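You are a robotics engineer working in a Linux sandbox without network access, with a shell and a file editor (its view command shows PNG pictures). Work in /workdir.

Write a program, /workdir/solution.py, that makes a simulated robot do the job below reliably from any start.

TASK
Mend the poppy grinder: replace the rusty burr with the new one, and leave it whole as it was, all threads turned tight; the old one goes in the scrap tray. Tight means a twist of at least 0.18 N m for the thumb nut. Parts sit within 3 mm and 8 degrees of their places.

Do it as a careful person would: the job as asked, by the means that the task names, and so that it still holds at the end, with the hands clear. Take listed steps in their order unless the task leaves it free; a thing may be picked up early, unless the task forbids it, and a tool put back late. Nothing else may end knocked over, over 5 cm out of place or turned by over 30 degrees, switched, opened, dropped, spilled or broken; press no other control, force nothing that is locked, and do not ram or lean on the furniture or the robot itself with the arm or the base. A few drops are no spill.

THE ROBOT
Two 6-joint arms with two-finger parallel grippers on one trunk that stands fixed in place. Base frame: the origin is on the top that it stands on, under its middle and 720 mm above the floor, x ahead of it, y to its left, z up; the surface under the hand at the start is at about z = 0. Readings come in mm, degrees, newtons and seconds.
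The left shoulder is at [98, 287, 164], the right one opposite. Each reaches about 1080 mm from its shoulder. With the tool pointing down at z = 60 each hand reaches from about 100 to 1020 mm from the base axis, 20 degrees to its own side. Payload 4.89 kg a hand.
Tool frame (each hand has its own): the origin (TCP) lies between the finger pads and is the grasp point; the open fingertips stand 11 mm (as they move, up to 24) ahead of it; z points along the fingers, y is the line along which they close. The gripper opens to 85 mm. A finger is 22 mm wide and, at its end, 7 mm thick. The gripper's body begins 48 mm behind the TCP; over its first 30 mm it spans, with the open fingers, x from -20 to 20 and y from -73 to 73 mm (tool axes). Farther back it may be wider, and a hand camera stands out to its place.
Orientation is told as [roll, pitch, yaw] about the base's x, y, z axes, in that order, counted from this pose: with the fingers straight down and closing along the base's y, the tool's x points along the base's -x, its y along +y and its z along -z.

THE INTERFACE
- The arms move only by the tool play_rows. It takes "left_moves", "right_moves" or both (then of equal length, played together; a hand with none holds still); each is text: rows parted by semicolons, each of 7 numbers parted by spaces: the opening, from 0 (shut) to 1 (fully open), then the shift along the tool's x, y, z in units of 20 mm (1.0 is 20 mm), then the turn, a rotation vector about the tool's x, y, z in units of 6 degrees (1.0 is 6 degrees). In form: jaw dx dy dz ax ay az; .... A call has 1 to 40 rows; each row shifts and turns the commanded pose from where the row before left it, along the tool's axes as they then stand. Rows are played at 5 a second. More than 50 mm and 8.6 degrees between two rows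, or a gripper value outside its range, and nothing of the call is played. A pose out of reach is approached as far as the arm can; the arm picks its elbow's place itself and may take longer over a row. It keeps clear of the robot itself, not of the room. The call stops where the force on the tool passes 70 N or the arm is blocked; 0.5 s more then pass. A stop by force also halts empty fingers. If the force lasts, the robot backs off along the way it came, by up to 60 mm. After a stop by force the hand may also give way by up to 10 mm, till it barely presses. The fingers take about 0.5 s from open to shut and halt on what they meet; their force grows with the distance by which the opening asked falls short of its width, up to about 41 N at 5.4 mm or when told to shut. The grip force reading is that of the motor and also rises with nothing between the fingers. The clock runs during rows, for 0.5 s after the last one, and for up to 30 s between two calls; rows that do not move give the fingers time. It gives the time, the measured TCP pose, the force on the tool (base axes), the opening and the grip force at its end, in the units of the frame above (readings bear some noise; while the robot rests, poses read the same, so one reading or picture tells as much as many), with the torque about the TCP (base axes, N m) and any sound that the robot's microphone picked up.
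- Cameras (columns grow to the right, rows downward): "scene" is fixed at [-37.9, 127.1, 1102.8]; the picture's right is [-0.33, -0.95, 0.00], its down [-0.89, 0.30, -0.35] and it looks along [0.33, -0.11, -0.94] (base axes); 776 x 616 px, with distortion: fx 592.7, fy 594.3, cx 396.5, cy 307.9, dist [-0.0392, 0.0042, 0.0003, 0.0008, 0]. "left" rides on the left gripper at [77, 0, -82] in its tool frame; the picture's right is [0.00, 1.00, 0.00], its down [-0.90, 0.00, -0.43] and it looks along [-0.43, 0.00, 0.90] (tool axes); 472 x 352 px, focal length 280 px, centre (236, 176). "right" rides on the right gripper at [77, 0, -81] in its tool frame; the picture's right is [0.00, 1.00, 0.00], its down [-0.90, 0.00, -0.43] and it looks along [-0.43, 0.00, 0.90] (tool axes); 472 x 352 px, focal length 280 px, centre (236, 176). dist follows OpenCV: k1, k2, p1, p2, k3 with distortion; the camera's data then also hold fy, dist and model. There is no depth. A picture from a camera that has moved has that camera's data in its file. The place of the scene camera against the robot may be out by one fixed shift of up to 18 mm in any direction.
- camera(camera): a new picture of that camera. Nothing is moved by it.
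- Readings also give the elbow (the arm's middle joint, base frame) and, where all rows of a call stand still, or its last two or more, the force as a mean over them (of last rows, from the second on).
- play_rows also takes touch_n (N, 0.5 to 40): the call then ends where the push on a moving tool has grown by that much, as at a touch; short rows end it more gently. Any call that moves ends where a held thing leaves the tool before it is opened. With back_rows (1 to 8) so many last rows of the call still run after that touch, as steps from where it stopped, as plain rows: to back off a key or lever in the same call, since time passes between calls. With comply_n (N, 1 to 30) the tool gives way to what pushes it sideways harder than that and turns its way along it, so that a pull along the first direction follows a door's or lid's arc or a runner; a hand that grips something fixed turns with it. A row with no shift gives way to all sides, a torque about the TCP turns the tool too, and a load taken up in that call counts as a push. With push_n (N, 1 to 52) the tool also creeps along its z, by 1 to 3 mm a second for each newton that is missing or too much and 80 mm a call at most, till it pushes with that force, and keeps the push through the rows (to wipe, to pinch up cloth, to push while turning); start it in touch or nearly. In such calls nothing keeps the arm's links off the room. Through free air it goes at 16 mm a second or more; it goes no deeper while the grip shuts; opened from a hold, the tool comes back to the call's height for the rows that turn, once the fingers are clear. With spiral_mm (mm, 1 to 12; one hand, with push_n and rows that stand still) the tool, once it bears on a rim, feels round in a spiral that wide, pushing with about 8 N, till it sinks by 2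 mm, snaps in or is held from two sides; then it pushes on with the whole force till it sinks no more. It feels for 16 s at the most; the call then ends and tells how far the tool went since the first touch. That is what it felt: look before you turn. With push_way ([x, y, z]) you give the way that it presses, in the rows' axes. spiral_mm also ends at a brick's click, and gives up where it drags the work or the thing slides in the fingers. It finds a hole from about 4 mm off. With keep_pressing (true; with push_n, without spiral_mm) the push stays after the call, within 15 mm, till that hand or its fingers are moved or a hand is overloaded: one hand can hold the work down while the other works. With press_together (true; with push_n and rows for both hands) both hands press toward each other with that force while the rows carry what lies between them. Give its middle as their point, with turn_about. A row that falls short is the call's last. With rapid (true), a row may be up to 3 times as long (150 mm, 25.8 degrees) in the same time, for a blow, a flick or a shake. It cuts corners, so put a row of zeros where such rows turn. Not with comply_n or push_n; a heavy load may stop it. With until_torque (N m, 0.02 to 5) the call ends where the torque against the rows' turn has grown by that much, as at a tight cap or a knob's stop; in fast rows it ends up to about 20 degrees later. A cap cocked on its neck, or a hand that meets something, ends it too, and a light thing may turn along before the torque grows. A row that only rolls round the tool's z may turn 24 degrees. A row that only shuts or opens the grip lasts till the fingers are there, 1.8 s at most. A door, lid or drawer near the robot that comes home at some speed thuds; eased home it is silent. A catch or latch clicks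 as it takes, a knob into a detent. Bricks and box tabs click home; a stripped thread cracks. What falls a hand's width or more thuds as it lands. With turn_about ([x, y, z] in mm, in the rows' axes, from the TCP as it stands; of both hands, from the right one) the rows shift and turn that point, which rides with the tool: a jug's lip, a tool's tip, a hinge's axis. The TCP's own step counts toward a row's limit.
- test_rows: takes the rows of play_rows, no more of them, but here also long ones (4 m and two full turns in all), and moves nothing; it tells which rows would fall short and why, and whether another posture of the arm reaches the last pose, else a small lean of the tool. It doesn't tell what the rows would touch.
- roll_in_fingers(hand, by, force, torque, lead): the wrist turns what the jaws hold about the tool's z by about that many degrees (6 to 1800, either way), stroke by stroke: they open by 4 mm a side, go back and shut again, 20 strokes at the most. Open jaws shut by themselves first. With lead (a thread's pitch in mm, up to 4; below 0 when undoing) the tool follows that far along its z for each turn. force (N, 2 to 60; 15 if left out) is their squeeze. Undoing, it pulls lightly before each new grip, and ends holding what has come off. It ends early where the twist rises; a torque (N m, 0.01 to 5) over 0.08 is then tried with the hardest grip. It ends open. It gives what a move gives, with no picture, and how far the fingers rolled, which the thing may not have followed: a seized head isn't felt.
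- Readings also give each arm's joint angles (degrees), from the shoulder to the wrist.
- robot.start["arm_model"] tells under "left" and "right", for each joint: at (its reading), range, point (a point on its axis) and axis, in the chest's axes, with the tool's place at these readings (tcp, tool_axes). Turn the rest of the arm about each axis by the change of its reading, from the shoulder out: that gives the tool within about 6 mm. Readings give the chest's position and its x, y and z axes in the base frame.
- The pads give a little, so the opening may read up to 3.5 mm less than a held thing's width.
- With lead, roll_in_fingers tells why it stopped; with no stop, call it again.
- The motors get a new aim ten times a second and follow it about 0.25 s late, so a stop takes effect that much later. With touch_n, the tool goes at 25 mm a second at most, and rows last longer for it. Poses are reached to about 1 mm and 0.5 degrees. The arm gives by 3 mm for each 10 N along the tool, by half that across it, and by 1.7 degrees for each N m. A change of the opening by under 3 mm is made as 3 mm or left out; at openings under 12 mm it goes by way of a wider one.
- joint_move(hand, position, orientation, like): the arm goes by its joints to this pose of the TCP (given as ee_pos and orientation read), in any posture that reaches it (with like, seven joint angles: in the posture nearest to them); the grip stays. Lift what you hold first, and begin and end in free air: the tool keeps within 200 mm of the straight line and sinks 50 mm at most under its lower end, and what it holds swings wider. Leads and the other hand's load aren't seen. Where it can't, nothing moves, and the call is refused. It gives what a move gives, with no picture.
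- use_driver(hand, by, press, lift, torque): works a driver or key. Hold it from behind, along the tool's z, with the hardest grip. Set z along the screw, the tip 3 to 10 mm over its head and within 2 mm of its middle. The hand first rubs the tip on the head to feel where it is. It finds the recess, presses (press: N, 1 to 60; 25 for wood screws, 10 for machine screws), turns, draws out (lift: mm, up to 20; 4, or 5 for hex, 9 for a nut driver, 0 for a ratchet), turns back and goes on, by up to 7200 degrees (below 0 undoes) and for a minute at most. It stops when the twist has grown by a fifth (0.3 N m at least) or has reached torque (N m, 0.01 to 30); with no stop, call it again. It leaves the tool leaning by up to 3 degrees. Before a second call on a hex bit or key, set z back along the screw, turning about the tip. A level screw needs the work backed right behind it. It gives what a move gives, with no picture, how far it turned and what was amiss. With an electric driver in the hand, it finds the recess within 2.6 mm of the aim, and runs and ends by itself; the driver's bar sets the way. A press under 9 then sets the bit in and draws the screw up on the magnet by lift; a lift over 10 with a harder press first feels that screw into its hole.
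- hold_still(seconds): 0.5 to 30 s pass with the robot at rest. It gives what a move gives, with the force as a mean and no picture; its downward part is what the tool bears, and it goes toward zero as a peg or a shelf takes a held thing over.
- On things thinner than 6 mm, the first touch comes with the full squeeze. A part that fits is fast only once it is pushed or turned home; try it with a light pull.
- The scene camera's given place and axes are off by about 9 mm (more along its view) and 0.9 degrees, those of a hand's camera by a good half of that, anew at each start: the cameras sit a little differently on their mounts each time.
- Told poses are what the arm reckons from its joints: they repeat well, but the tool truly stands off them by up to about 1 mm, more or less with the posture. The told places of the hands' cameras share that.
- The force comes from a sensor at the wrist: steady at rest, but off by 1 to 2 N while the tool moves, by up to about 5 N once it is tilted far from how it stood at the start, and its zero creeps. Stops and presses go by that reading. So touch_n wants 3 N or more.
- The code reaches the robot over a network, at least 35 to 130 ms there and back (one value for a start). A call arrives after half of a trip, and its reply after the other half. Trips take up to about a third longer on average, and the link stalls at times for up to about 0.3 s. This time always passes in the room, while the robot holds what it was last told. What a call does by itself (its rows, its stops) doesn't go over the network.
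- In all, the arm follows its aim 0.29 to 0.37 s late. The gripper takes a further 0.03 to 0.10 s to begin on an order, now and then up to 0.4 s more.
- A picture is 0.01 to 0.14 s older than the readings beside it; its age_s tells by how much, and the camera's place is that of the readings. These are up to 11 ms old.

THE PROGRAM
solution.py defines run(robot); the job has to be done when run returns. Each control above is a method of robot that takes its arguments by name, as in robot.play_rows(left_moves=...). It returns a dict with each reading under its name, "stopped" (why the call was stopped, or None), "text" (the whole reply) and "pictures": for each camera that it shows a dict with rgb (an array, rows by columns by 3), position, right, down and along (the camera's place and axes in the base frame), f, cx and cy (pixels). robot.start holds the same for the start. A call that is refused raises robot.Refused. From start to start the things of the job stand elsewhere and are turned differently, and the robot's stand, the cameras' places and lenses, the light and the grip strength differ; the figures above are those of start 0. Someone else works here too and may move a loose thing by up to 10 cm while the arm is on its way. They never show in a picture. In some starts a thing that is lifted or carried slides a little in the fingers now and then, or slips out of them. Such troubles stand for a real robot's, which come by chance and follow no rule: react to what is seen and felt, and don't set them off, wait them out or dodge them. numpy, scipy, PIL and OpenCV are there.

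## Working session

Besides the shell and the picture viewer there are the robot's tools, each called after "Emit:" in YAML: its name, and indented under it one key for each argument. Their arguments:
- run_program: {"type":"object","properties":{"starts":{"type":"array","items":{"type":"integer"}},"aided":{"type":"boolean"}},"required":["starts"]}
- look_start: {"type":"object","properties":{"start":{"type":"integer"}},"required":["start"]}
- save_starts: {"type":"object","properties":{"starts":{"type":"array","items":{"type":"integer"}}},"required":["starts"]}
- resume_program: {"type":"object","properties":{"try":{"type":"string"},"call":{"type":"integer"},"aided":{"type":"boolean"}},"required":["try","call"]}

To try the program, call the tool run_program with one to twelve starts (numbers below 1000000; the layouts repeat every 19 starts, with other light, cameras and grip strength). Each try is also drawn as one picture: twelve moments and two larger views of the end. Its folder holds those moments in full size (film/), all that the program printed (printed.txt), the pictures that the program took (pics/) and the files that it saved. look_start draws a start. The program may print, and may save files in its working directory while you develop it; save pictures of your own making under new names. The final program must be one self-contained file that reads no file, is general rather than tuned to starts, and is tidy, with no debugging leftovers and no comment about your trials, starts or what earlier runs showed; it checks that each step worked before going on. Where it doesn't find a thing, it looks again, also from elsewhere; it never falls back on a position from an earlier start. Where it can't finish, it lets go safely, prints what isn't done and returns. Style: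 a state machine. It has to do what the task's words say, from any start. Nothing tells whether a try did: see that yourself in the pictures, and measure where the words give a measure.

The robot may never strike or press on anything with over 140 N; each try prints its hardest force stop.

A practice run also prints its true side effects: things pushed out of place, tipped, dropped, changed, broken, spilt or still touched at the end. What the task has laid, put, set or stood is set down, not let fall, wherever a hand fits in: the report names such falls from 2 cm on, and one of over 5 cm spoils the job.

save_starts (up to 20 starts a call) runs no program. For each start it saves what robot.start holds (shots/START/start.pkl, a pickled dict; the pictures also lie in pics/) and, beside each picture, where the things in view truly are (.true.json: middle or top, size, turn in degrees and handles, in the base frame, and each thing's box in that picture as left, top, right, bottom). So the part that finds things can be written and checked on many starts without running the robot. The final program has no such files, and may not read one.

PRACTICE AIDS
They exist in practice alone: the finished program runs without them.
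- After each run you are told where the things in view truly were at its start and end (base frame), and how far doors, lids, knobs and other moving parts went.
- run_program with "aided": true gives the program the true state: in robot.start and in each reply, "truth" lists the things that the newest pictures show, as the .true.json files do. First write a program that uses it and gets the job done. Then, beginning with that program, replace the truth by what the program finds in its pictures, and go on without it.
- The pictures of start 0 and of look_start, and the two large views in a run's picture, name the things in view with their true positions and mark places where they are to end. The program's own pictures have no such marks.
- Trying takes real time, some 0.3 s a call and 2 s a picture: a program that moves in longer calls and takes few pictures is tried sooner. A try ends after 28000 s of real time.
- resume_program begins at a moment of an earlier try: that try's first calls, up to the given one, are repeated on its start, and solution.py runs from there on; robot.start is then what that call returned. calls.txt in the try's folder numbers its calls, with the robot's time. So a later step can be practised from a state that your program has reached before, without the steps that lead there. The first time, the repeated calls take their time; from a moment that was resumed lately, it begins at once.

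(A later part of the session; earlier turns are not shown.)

Emit:
run_program:
  starts: [112,113,114,115,116,117,118,119,120,121,122,123]
  aided: true

```text
start 112: the program ran to its end; ended at 705 s after 364 calls; force stops 0; side effects: none; picture: runs/013_start112/film.png
truly, at the start (base frame, mm): new burr middle [208.0, -65.0, 37.0], turned -105.0 degrees; poppy grinder crank middle [260.0, 20.0, 96.0], turned -96.0 degrees; thrust collar middle [264.0, 62.0, 95.0], turned -96.0 degrees; thumb nut middle [264.0, 61.0, 110.0], turned -96.0 degrees; rusty burr middle [264.0, 61.0, 64.0], turned -96.0 degrees; scrap tray top [404.0, 265.0, 16.0], turned 114.0 degrees; poppy grinder board middle [339.0, 53.0, 6.0], turned -96.0 degrees; scrap tray middle [404.0, 265.0, 23.0], turned 114.0 degrees; poppy grinder middle [259.0, 62.0, 62.0], turned -96.0 degrees; poppy grinder leaflet middle [480.0, -455.0, 133.0], turned -105.0 degrees
truly, at the end (base frame, mm): new burr middle [264.0, 62.0, 63.0], turned -37.0 degrees; poppy grinder crank middle [259.0, 20.0, 96.0], turned -98.0 degrees; thrust collar middle [265.0, 62.0, 95.0], turned -124.0 degrees; thumb nut middle [264.0, 61.0, 110.0], turned -54.0 degrees; rusty burr middle [399.0, 253.0, 41.0], turned -117.0 degrees; scrap tray top [404.0, 265.0, 16.0], turned 114.0 degrees; poppy grinder middle [259.0, 62.0, 62.0], turned -96.0 degrees; poppy grinder board middle [339.0, 53.0, 6.0], turned -96.0 degrees; scrap tray middle [404.0, 265.0, 23.0], turned 114.0 degrees
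PUT_ASIDE: injected slip
PUT_ASIDE: injected slip
SCRAP: injected slip
MOUNT: stopped in row 4 (right hand): the held thing left the tool; the commanded pose is now the measured one
Done: the new burr is in, the thumb nut is tightened to 0.28 N m and the rusty burr is in the scrap tray.
cpu 97

start 113: the program ran to its end; ended at 556 s after 307 calls; force stops 0; side effects: none; picture: runs/013_start113/film.png
truly, at the start (base frame, mm): new burr middle [241.0, 217.0, 37.0], turned -170.0 degrees; poppy grinder crank middle [200.0, -11.0, 96.0], turned -85.0 degrees; thrust collar middle [197.0, 30.0, 95.0], turned -85.0 degrees; thumb nut middle [197.0, 30.0, 110.0], turned -85.0 degrees; rusty burr middle [197.0, 30.0, 64.0], turned -85.0 degrees; scrap tray top [327.0, 160.0, 16.0], turned -86.0 degrees; poppy grinder board middle [272.0, 36.0, 6.0], turned -85.0 degrees; scrap tray middle [327.0, 160.0, 23.0], turned -86.0 degrees; poppy grinder leaflet middle [521.0, -424.0, 133.0], turned -77.0 degrees
truly, at the end (base frame, mm): new burr middle [197.0, 31.0, 63.0], turned -86.0 degrees; poppy grinder crank middle [199.0, -11.0, 96.0], turned -87.0 degrees; thrust collar middle [197.0, 31.0, 95.0], turned 138.0 degrees; thumb nut middle [197.0, 30.0, 110.0], turned -136.0 degrees; rusty burr middle [323.0, 157.0, 41.0], turned -76.0 degrees; scrap tray top [327.0, 160.0, 16.0], turned -86.0 degrees; poppy grinder middle [192.0, 30.0, 62.0], turned -85.0 degrees; poppy grinder board middle [272.0, 36.0, 6.0], turned -85.0 degrees; scrap tray middle [327.0, 160.0, 23.0], turned -86.0 degrees
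PUT_ASIDE: injected slip
FETCH: the arm fell short of its aim
SCRAP: injected slip
MOUNT: injected slip
Done: the new burr is in, the thumb nut is tightened to 0.28 N m and the rusty burr is in the scrap tray.
cpu 39

start 114: the program ran to its end; ended at 374 s after 257 calls; force stops 0; side effects: none; picture: runs/013_start114/film.png
truly, at the start (base frame, mm): new burr middle [327.0, 272.0, 31.0], turned -41.0 degrees; poppy grinder crank middle [237.0, -1.0, 96.0], turned -94.0 degrees; thrust collar middle [240.0, 41.0, 95.0], turned -94.0 degrees; thumb nut middle [240.0, 40.0, 110.0], turned -94.0 degrees; rusty burr middle [240.0, 40.0, 64.0], turned -94.0 degrees; scrap tray top [406.0, 154.0, 16.0], turned 101.0 degrees; scrap tray middle [406.0, 154.0, 23.0], turned 101.0 degrees; poppy grinder board middle [314.0, 35.0, 6.0], turned -94.0 degrees; poppy grinder middle [235.0, 41.0, 62.0], turned -94.0 degrees
truly, at the end (base frame, mm): new burr middle [327.0, 272.0, 31.0], turned -41.0 degrees; poppy grinder crank middle [237.0, -3.0, 93.0], turned -93.0 degrees; thrust collar middle [375.0, 29.0, 19.0], turned -116.0 degrees; thumb nut middle [265.0, 34.0, 74.0], turned -178.0 degrees; rusty burr middle [240.0, 40.0, 64.0], turned -93.0 degrees; scrap tray top [406.0, 154.0, 16.0], turned 101.0 degrees; poppy grinder middle [235.0, 40.0, 62.0], turned -94.0 degrees; poppy grinder board middle [315.0, 35.0, 6.0], turned -94.0 degrees; scrap tray middle [406.0, 154.0, 23.0], turned 101.0 degrees
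PUT_ASIDE: injected slip
TAKE_OFF: the fingers met something on their way to the crank
TAKE_OFF: the fingers met something on their way to the crank
TAKE_OFF: the fingers met something on their way to the crank
TAKE_OFF: the fingers met something on their way to the crank
TAKE_OFF: the fingers met something on their way to the crank
TAKE_OFF: the fingers met something on their way to the crank
TAKE_OFF: the fingers met something on their way to the crank
TAKE_OFF: the fingers met something on their way to the crank
TAKE_OFF: the fingers met something on their way to the crank
TAKE_OFF: the fingers met something on their way to the crank
TAKE_OFF: the fingers met something on their way to the crank
TAKE_OFF: the fingers met something on their way to the crank
TAKE_OFF: the fingers met something on their way to the crank
TAKE_OFF: the fingers met something on their way to the crank
TAKE_OFF: the fingers met something on their way to the crank
Not done: the new burr is not in its place; the crank is not in its place; the collar is not in its place; the thumb nut is not in its place; the thumb nut is not tightened; the rusty burr is not in the scrap tray.
cpu 26

start 115: the program ran to its end; ended at 701 s after 368 calls; force stops 0; side effects: none; picture: runs/013_start115/film.png
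truly, at the start (base frame, mm): new burr middle [259.0, -15.0, 37.0], turned -25.0 degrees; poppy grinder crank middle [303.0, 54.0, 96.0], turned -97.0 degrees; thumb nut middle [308.0, 96.0, 110.0], turned -97.0 degrees; rusty burr middle [308.0, 96.0, 64.0], turned -97.0 degrees; scrap tray top [495.0, 230.0, 16.0], turned -97.0 degrees; poppy grinder board middle [382.0, 87.0, 6.0], turned -97.0 degrees; poppy grinder middle [303.0, 96.0, 62.0], turned -97.0 degrees; scrap tray middle [495.0, 230.0, 23.0], turned -97.0 degrees
truly, at the end (base frame, mm): new burr middle [308.0, 96.0, 63.0], turned 142.0 degrees; poppy grinder crank middle [302.0, 55.0, 96.0], turned -99.0 degrees; thumb nut middle [308.0, 96.0, 110.0], turned -167.0 degrees; rusty burr middle [493.0, 228.0, 41.0], turned -90.0 degrees; scrap tray top [495.0, 230.0, 16.0], turned -97.0 degrees; poppy grinder middle [303.0, 96.0, 62.0], turned -97.0 degrees; poppy grinder board middle [382.0, 87.0, 6.0], turned -97.0 degrees; scrap tray middle [495.0, 230.0, 23.0], turned -97.0 degrees
PUT_ASIDE: injected slip
PUT_ASIDE: injected slip
MOUNT: injected slip
Done: the new burr is in, the thumb nut is tightened to 0.28 N m and the rusty burr is in the scrap tray.
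cpu 80

start 116: the program ran to its end; ended at 839 s after 449 calls; force stops 0; side effects: none; picture: runs/013_start116/film.png
truly, at the start (base frame, mm): new burr middle [302.0, 216.0, 37.0], turned 63.0 degrees; poppy grinder crank middle [227.0, -31.0, 96.0], turned -97.0 degrees; thumb nut middle [232.0, 10.0, 110.0], turned -97.0 degrees; rusty burr middle [232.0, 10.0, 64.0], turned -97.0 degrees; scrap tray top [420.0, 144.0, 16.0], turned -97.0 degrees; scrap tray middle [420.0, 144.0, 23.0], turned -97.0 degrees; poppy grinder board middle [307.0, 1.0, 6.0], turned -97.0 degrees; poppy grinder middle [228.0, 11.0, 62.0], turned -97.0 degrees
truly, at the end (base frame, mm): new burr middle [232.0, 10.0, 63.0], turned 24.0 degrees; poppy grinder crank middle [227.0, -31.0, 96.0], turned -96.0 degrees; thumb nut middle [232.0, 10.0, 110.0], turned -78.0 degrees; rusty burr middle [437.0, 158.0, 31.0], turned -51.0 degrees; scrap tray top [438.0, 157.0, 16.0], turned -92.0 degrees; poppy grinder middle [227.0, 11.0, 62.0], turned -97.0 degrees; poppy grinder board middle [307.0, 1.0, 6.0], turned -97.0 degrees; scrap tray middle [438.0, 157.0, 23.0], turned -92.0 degrees
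PUT_ASIDE: injected slip
PUT_ASIDE: stopped in row 14 (right hand): the held thing left the tool; the commanded pose is now the measured one
SCRAP: injected slip
MOUNT: injected slip
FETCH: the fingers met something on their way to the crank
FETCH: the arm fell short of its aim
MOUNT: stopped in row 11 (right hand): the held thing left the tool; the commanded pose is now the measured one
Done: the new burr is in, the thumb nut is tightened to 0.28 N m and the rusty burr is in the scrap tray.
cpu 157

start 117: the program ran to its end; ended at 784 s after 453 calls; force stops 0; side effects: none; picture: runs/013_start117/film.png
truly, at the start (base frame, mm): new burr middle [224.0, 159.0, 37.0], turned 63.0 degrees; poppy grinder crank middle [223.0, -10.0, 96.0], turned -93.0 degrees; thumb nut middle [225.0, 32.0, 110.0], turned -93.0 degrees; rusty burr middle [225.0, 32.0, 64.0], turned -93.0 degrees; scrap tray top [404.0, 177.0, 16.0], turned -93.0 degrees; scrap tray middle [404.0, 177.0, 23.0], turned -93.0 degrees; poppy grinder board middle [300.0, 28.0, 6.0], turned -93.0 degrees
truly, at the end (base frame, mm): new burr middle [225.0, 32.0, 63.0], turned 146.0 degrees; poppy grinder crank middle [222.0, -10.0, 96.0], turned -95.0 degrees; thumb nut middle [225.0, 32.0, 110.0], turned -90.0 degrees; rusty burr middle [404.0, 177.0, 41.0], turned -90.0 degrees; scrap tray top [404.0, 177.0, 16.0], turned -93.0 degrees; poppy grinder middle [220.0, 32.0, 62.0], turned -94.0 degrees; poppy grinder board middle [300.0, 28.0, 6.0], turned -93.0 degrees; scrap tray middle [404.0, 177.0, 23.0], turned -93.0 degrees
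PUT_ASIDE: injected slip
PUT_ASIDE: stopped in row 5 (right hand): the held thing left the tool; the commanded pose is now the measured one
MOUNT: stopped in row 4 (right hand): the held thing left the tool; the commanded pose is now the measured one
MOUNT: stopped in row 7 (right hand): the held thing left the tool; the commanded pose is now the measured one
FETCH: stopped in row 5 (right hand): the held thing left the tool; the commanded pose is now the measured one
MOUNT: stopped in row 11 (right hand): the held thing left the tool; the commanded pose is now the measured one
MOUNT: injected slip
Done: the new burr is in, the thumb nut is tightened to 0.28 N m and the rusty burr is in the scrap tray.
cpu 61

start 118: the program ran to its end; ended at 390 s after 245 calls; force stops 0; side effects: none; picture: runs/013_start118/film.png
truly, at the start (base frame, mm): new burr middle [276.0, 310.0, 31.0], turned -130.0 degrees; poppy grinder crank middle [240.0, 30.0, 96.0], turned -92.0 degrees; thrust collar middle [242.0, 72.0, 95.0], turned -92.0 degrees; thumb nut middle [242.0, 72.0, 110.0], turned -92.0 degrees; rusty burr middle [242.0, 72.0, 64.0], turned -92.0 degrees; scrap tray top [418.0, 220.0, 16.0], turned -92.0 degrees; poppy grinder board middle [317.0, 69.0, 6.0], turned -92.0 degrees; scrap tray middle [418.0, 220.0, 23.0], turned -92.0 degrees; poppy grinder middle [237.0, 72.0, 62.0], turned -92.0 degrees
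truly, at the end (base frame, mm): new burr middle [227.0, 336.0, 15.0], turned -112.0 degrees; poppy grinder crank middle [377.0, 88.0, 31.0], turned -119.0 degrees; thrust collar middle [426.0, 65.0, 19.0], turned -117.0 degrees; thumb nut middle [407.0, -12.0, 20.0], turned 80.0 degrees; rusty burr middle [417.0, 220.0, 41.0], turned -89.0 degrees; scrap tray top [418.0, 220.0, 16.0], turned -92.0 degrees; poppy grinder middle [237.0, 72.0, 62.0], turned -92.0 degrees; scrap tray middle [418.0, 220.0, 23.0], turned -92.0 degrees; poppy grinder board middle [317.0, 69.0, 6.0], turned -92.0 degrees
PUT_ASIDE: injected slip
PUT_ASIDE: injected slip
PUT_ASIDE: stopped in row 4 (right hand): the held thing left the tool; the commanded pose is now the measured one
FETCH: the arm fell short of its aim
FETCH: the arm fell short of its aim
FETCH: the arm fell short of its aim
FETCH: the arm fell short of its aim
FETCH: the arm fell short of its aim
FETCH: the arm fell short of its aim
FETCH: the arm fell short of its aim
FETCH: the arm fell short of its aim
FETCH: the arm fell short of its aim
FETCH: the arm fell short of its aim
FETCH: the arm fell short of its aim
FETCH: the arm fell short of its aim
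FETCH: the arm fell short of its aim
Not done: the new burr is not in its place; the crank is not in its place; the collar is not in its place; the thumb nut is not in its place; the thumb nut is not tightened.
cpu 41

start 119: the program ran to its end; ended at 1422 s after 801 calls; force stops 0; side effects: none; picture: runs/013_start119/film.png
truly, at the start (base frame, mm): new burr middle [290.0, 255.0, 37.0], turned -40.0 degrees; poppy grinder crank middle [267.0, 45.0, 96.0], turned -94.0 degrees; thrust collar middle [270.0, 87.0, 95.0], turned -94.0 degrees; thumb nut middle [270.0, 87.0, 110.0], turned -94.0 degrees; rusty burr middle [270.0, 87.0, 64.0], turned -94.0 degrees; scrap tray top [450.0, 230.0, 16.0], turned -94.0 degrees; scrap tray middle [450.0, 230.0, 23.0], turned -94.0 degrees; poppy grinder board middle [345.0, 82.0, 6.0], turned -94.0 degrees; poppy grinder middle [265.0, 87.0, 62.0], turned -94.0 degrees
truly, at the end (base frame, mm): new burr middle [272.0, 222.0, 27.0], turned 90.0 degrees; poppy grinder crank middle [408.0, 18.0, 31.0], turned 6.0 degrees; thrust collar middle [455.0, 113.0, 19.0], turned -117.0 degrees; thumb nut middle [406.0, 76.0, 20.0], turned 172.0 degrees; rusty burr middle [451.0, 228.0, 41.0], turned -90.0 degrees; scrap tray top [450.0, 230.0, 16.0], turned -94.0 degrees; poppy grinder middle [265.0, 87.0, 62.0], turned -94.0 degrees; poppy grinder board middle [345.0, 82.0, 6.0], turned -94.0 degrees; scrap tray middle [450.0, 230.0, 23.0], turned -94.0 degrees
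PUT_ASIDE: injected slip
MOUNT: injected slip
PUT_ASIDE: the arm fell short of its aim
FETCH: the arm fell short of its aim
FETCH: the arm fell short of its aim
FETCH: the arm fell short of its aim
FETCH: the arm fell short of its aim
FETCH: the arm fell short of its aim
FETCH: the arm fell short of its aim
FETCH: the arm fell short of its aim
FETCH: the arm fell short of its aim
FETCH: the arm fell short of its aim
FETCH: the arm fell short of its aim
FETCH: the arm fell short of its aim
FETCH: the arm fell short of its aim
FETCH: the arm fell short of its aim
Not done: the new burr is not in its place; the crank is not in its place; the collar is not in its place; the thumb nut is not in its place; the thumb nut is not tightened.
cpu 303

start 120: the program ran to its end; ended at 256 s after 123 calls; force stops 0; side effects: none; picture: runs/013_start120/film.png
truly, at the start (base frame, mm): new burr middle [219.0, 282.0, 37.0], turned -51.0 degrees; poppy grinder crank middle [166.0, 60.0, 96.0], turned -85.0 degrees; thrust collar middle [163.0, 101.0, 95.0], turned -85.0 degrees; thumb nut middle [163.0, 101.0, 110.0], turned -85.0 degrees; rusty burr middle [163.0, 101.0, 64.0], turned -85.0 degrees; scrap tray top [320.0, 269.0, 16.0], turned -85.0 degrees; poppy grinder board middle [238.0, 107.0, 6.0], turned -85.0 degrees; poppy grinder middle [158.0, 101.0, 62.0], turned -85.0 degrees; scrap tray middle [320.0, 269.0, 23.0], turned -85.0 degrees
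truly, at the end (base frame, mm): new burr middle [219.0, 282.0, 37.0], turned -51.0 degrees; poppy grinder crank middle [308.0, 106.0, 31.0], turned 148.0 degrees; thrust collar middle [176.0, 119.0, 73.0], turned -24.0 degrees; thumb nut middle [328.0, 166.0, 20.0], turned 170.0 degrees; rusty burr middle [163.0, 101.0, 64.0], turned -85.0 degrees; scrap tray top [320.0, 269.0, 16.0], turned -85.0 degrees; poppy grinder middle [158.0, 101.0, 62.0], turned -85.0 degrees; poppy grinder board middle [238.0, 107.0, 6.0], turned -85.0 degrees; scrap tray middle [320.0, 269.0, 23.0], turned -85.0 degrees
PUT_ASIDE: injected slip
PUT_ASIDE: injected slip
PUT_ASIDE: there is no free spot for the collar
Not done: the new burr is not in its place; the crank is not in its place; the collar is not in its place; the thumb nut is not in its place; the thumb nut is not tightened; the rusty burr is not in the scrap tray.
cpu 29

start 121: the program ran to its end; ended at 1021 s after 483 calls; force stops 0; side effects: none; picture: runs/013_start121/film.png
truly, at the start (base frame, mm): new burr middle [205.0, -35.0, 37.0], turned -101.0 degrees; poppy grinder crank middle [255.0, 33.0, 96.0], turned -95.0 degrees; thrust collar middle [258.0, 75.0, 95.0], turned -95.0 degrees; thumb nut middle [258.0, 74.0, 110.0], turned -95.0 degrees; rusty burr middle [258.0, 74.0, 64.0], turned -95.0 degrees; scrap tray top [441.0, 214.0, 16.0], turned -95.0 degrees; scrap tray middle [441.0, 214.0, 23.0], turned -95.0 degrees; poppy grinder leaflet middle [492.0, -440.0, 133.0], turned -104.0 degrees; poppy grinder board middle [333.0, 68.0, 6.0], turned -95.0 degrees
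truly, at the end (base frame, mm): new burr middle [258.0, 74.0, 63.0], turned -36.0 degrees; poppy grinder crank middle [253.0, 33.0, 96.0], turned -97.0 degrees; thrust collar middle [259.0, 75.0, 95.0], turned -138.0 degrees; thumb nut middle [258.0, 74.0, 110.0], turned 19.0 degrees; rusty burr middle [441.0, 213.0, 41.0], turned -90.0 degrees; scrap tray top [441.0, 215.0, 16.0], turned -95.0 degrees; poppy grinder middle [253.0, 75.0, 62.0], turned -95.0 degrees; poppy grinder board middle [333.0, 68.0, 6.0], turned -95.0 degrees; scrap tray middle [441.0, 215.0, 23.0], turned -95.0 degrees
PUT_ASIDE: injected slip
PUT_ASIDE: injected slip
MOUNT: stopped in row 9 (right hand): the held thing left the tool; the commanded pose is now the measured one
MOUNT: injected slip
FETCH: stopped in row 5 (right hand): the held thing left the tool; the commanded pose is now the measured one
Done: the new burr is in, the thumb nut is tightened to 0.28 N m and the rusty burr is in the scrap tray.
cpu 260

start 122: the program ran to its end; ended at 839 s after 499 calls; force stops 0; side effects: none; picture: runs/013_start122/film.png
truly, at the start (base frame, mm): new burr middle [254.0, 254.0, 37.0], turned 43.0 degrees; poppy grinder crank middle [248.0, 9.0, 96.0], turned -90.0 degrees; thrust collar middle [248.0, 50.0, 95.0], turned -90.0 degrees; thumb nut middle [248.0, 50.0, 110.0], turned -90.0 degrees; rusty burr middle [248.0, 50.0, 64.0], turned -90.0 degrees; poppy grinder leaflet middle [546.0, -414.0, 133.0], turned -93.0 degrees; poppy grinder board middle [323.0, 50.0, 6.0], turned -90.0 degrees; scrap tray middle [419.0, 205.0, 23.0], turned -90.0 degrees; poppy grinder middle [243.0, 50.0, 62.0], turned -90.0 degrees
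truly, at the end (base frame, mm): new burr middle [249.0, 50.0, 63.0], turned 84.0 degrees; poppy grinder crank middle [245.0, 8.0, 96.0], turned -96.0 degrees; thrust collar middle [249.0, 50.0, 95.0], turned 119.0 degrees; thumb nut middle [249.0, 49.0, 110.0], turned -109.0 degrees; rusty burr middle [423.0, 201.0, 41.0], turned -90.0 degrees; scrap tray top [420.0, 204.0, 16.0], turned -90.0 degrees; poppy grinder middle [244.0, 49.0, 62.0], turned -90.0 degrees; poppy grinder board middle [324.0, 50.0, 6.0], turned -90.0 degrees; scrap tray middle [420.0, 204.0, 23.0], turned -90.0 degrees
PUT_ASIDE: injected slip
MOUNT: injected slip
MOUNT: injected slip
TAKE_STOCK: the arm fell short of its aim
FETCH: the arm fell short of its aim
FETCH: the arm fell short of its aim
TAKE_OFF: the fingers missed the crank
Done: the new burr is in, the thumb nut is tightened to 0.28 N m and the rusty burr is in the scrap tray.
cpu 59

start 123: the program ran to its end; ended at 758 s after 436 calls; force stops 0; side effects: none; picture: runs/013_start123/film.png
truly, at the start (base frame, mm): new burr middle [301.0, 231.0, 37.0], turned -73.0 degrees; poppy grinder crank middle [236.0, 21.0, 96.0], turned -84.0 degrees; thumb nut middle [231.0, 62.0, 110.0], turned -84.0 degrees; rusty burr middle [231.0, 62.0, 64.0], turned -84.0 degrees; scrap tray top [383.0, 235.0, 16.0], turned -84.0 degrees; scrap tray middle [383.0, 235.0, 23.0], turned -84.0 degrees; poppy grinder board middle [306.0, 70.0, 6.0], turned -84.0 degrees; poppy grinder middle [226.0, 61.0, 62.0], turned -84.0 degrees
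truly, at the end (base frame, mm): new burr middle [231.0, 62.0, 64.0], turned 31.0 degrees; poppy grinder crank middle [380.0, 19.0, 31.0], turned 0.0 degrees; thrust collar middle [251.0, 48.0, 75.0], turned 15.0 degrees; thumb nut middle [380.0, 78.0, 20.0], turned 175.0 degrees; scrap tray top [383.0, 235.0, 16.0], turned -84.0 degrees; poppy grinder middle [226.0, 61.0, 62.0], turned -84.0 degrees; poppy grinder board middle [306.0, 70.0, 6.0], turned -84.0 degrees; scrap tray middle [383.0, 235.0, 23.0], turned -84.0 degrees
MOUNT: injected slip
FETCH: the arm fell short of its aim
FETCH: the arm fell short of its aim
FETCH: the arm fell short of its aim
MOUNT: injected slip
TAKE_OFF: the fingers met something on their way to the crank
TAKE_OFF: the arm fell short of its aim
RECOVER: the arm fell short of its aim
TAKE_OFF: the fingers missed the crank
TAKE_OFF: the fingers missed the crank
PUT_ASIDE: stopped in row 11 (right hand): the held thing left the tool; the commanded pose is now the measured one
FETCH: there is no way to grip the collar where it lies
FETCH: the fingers missed the collar
FETCH: there is no way to grip the collar where it lies
FETCH: there is no way to grip the collar where it lies
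FETCH: the fingers missed the collar
Not done: the crank is not in its place; the collar is not in its place; the thumb nut is not in its place; the thumb nut is not tightened.
cpu 119
```

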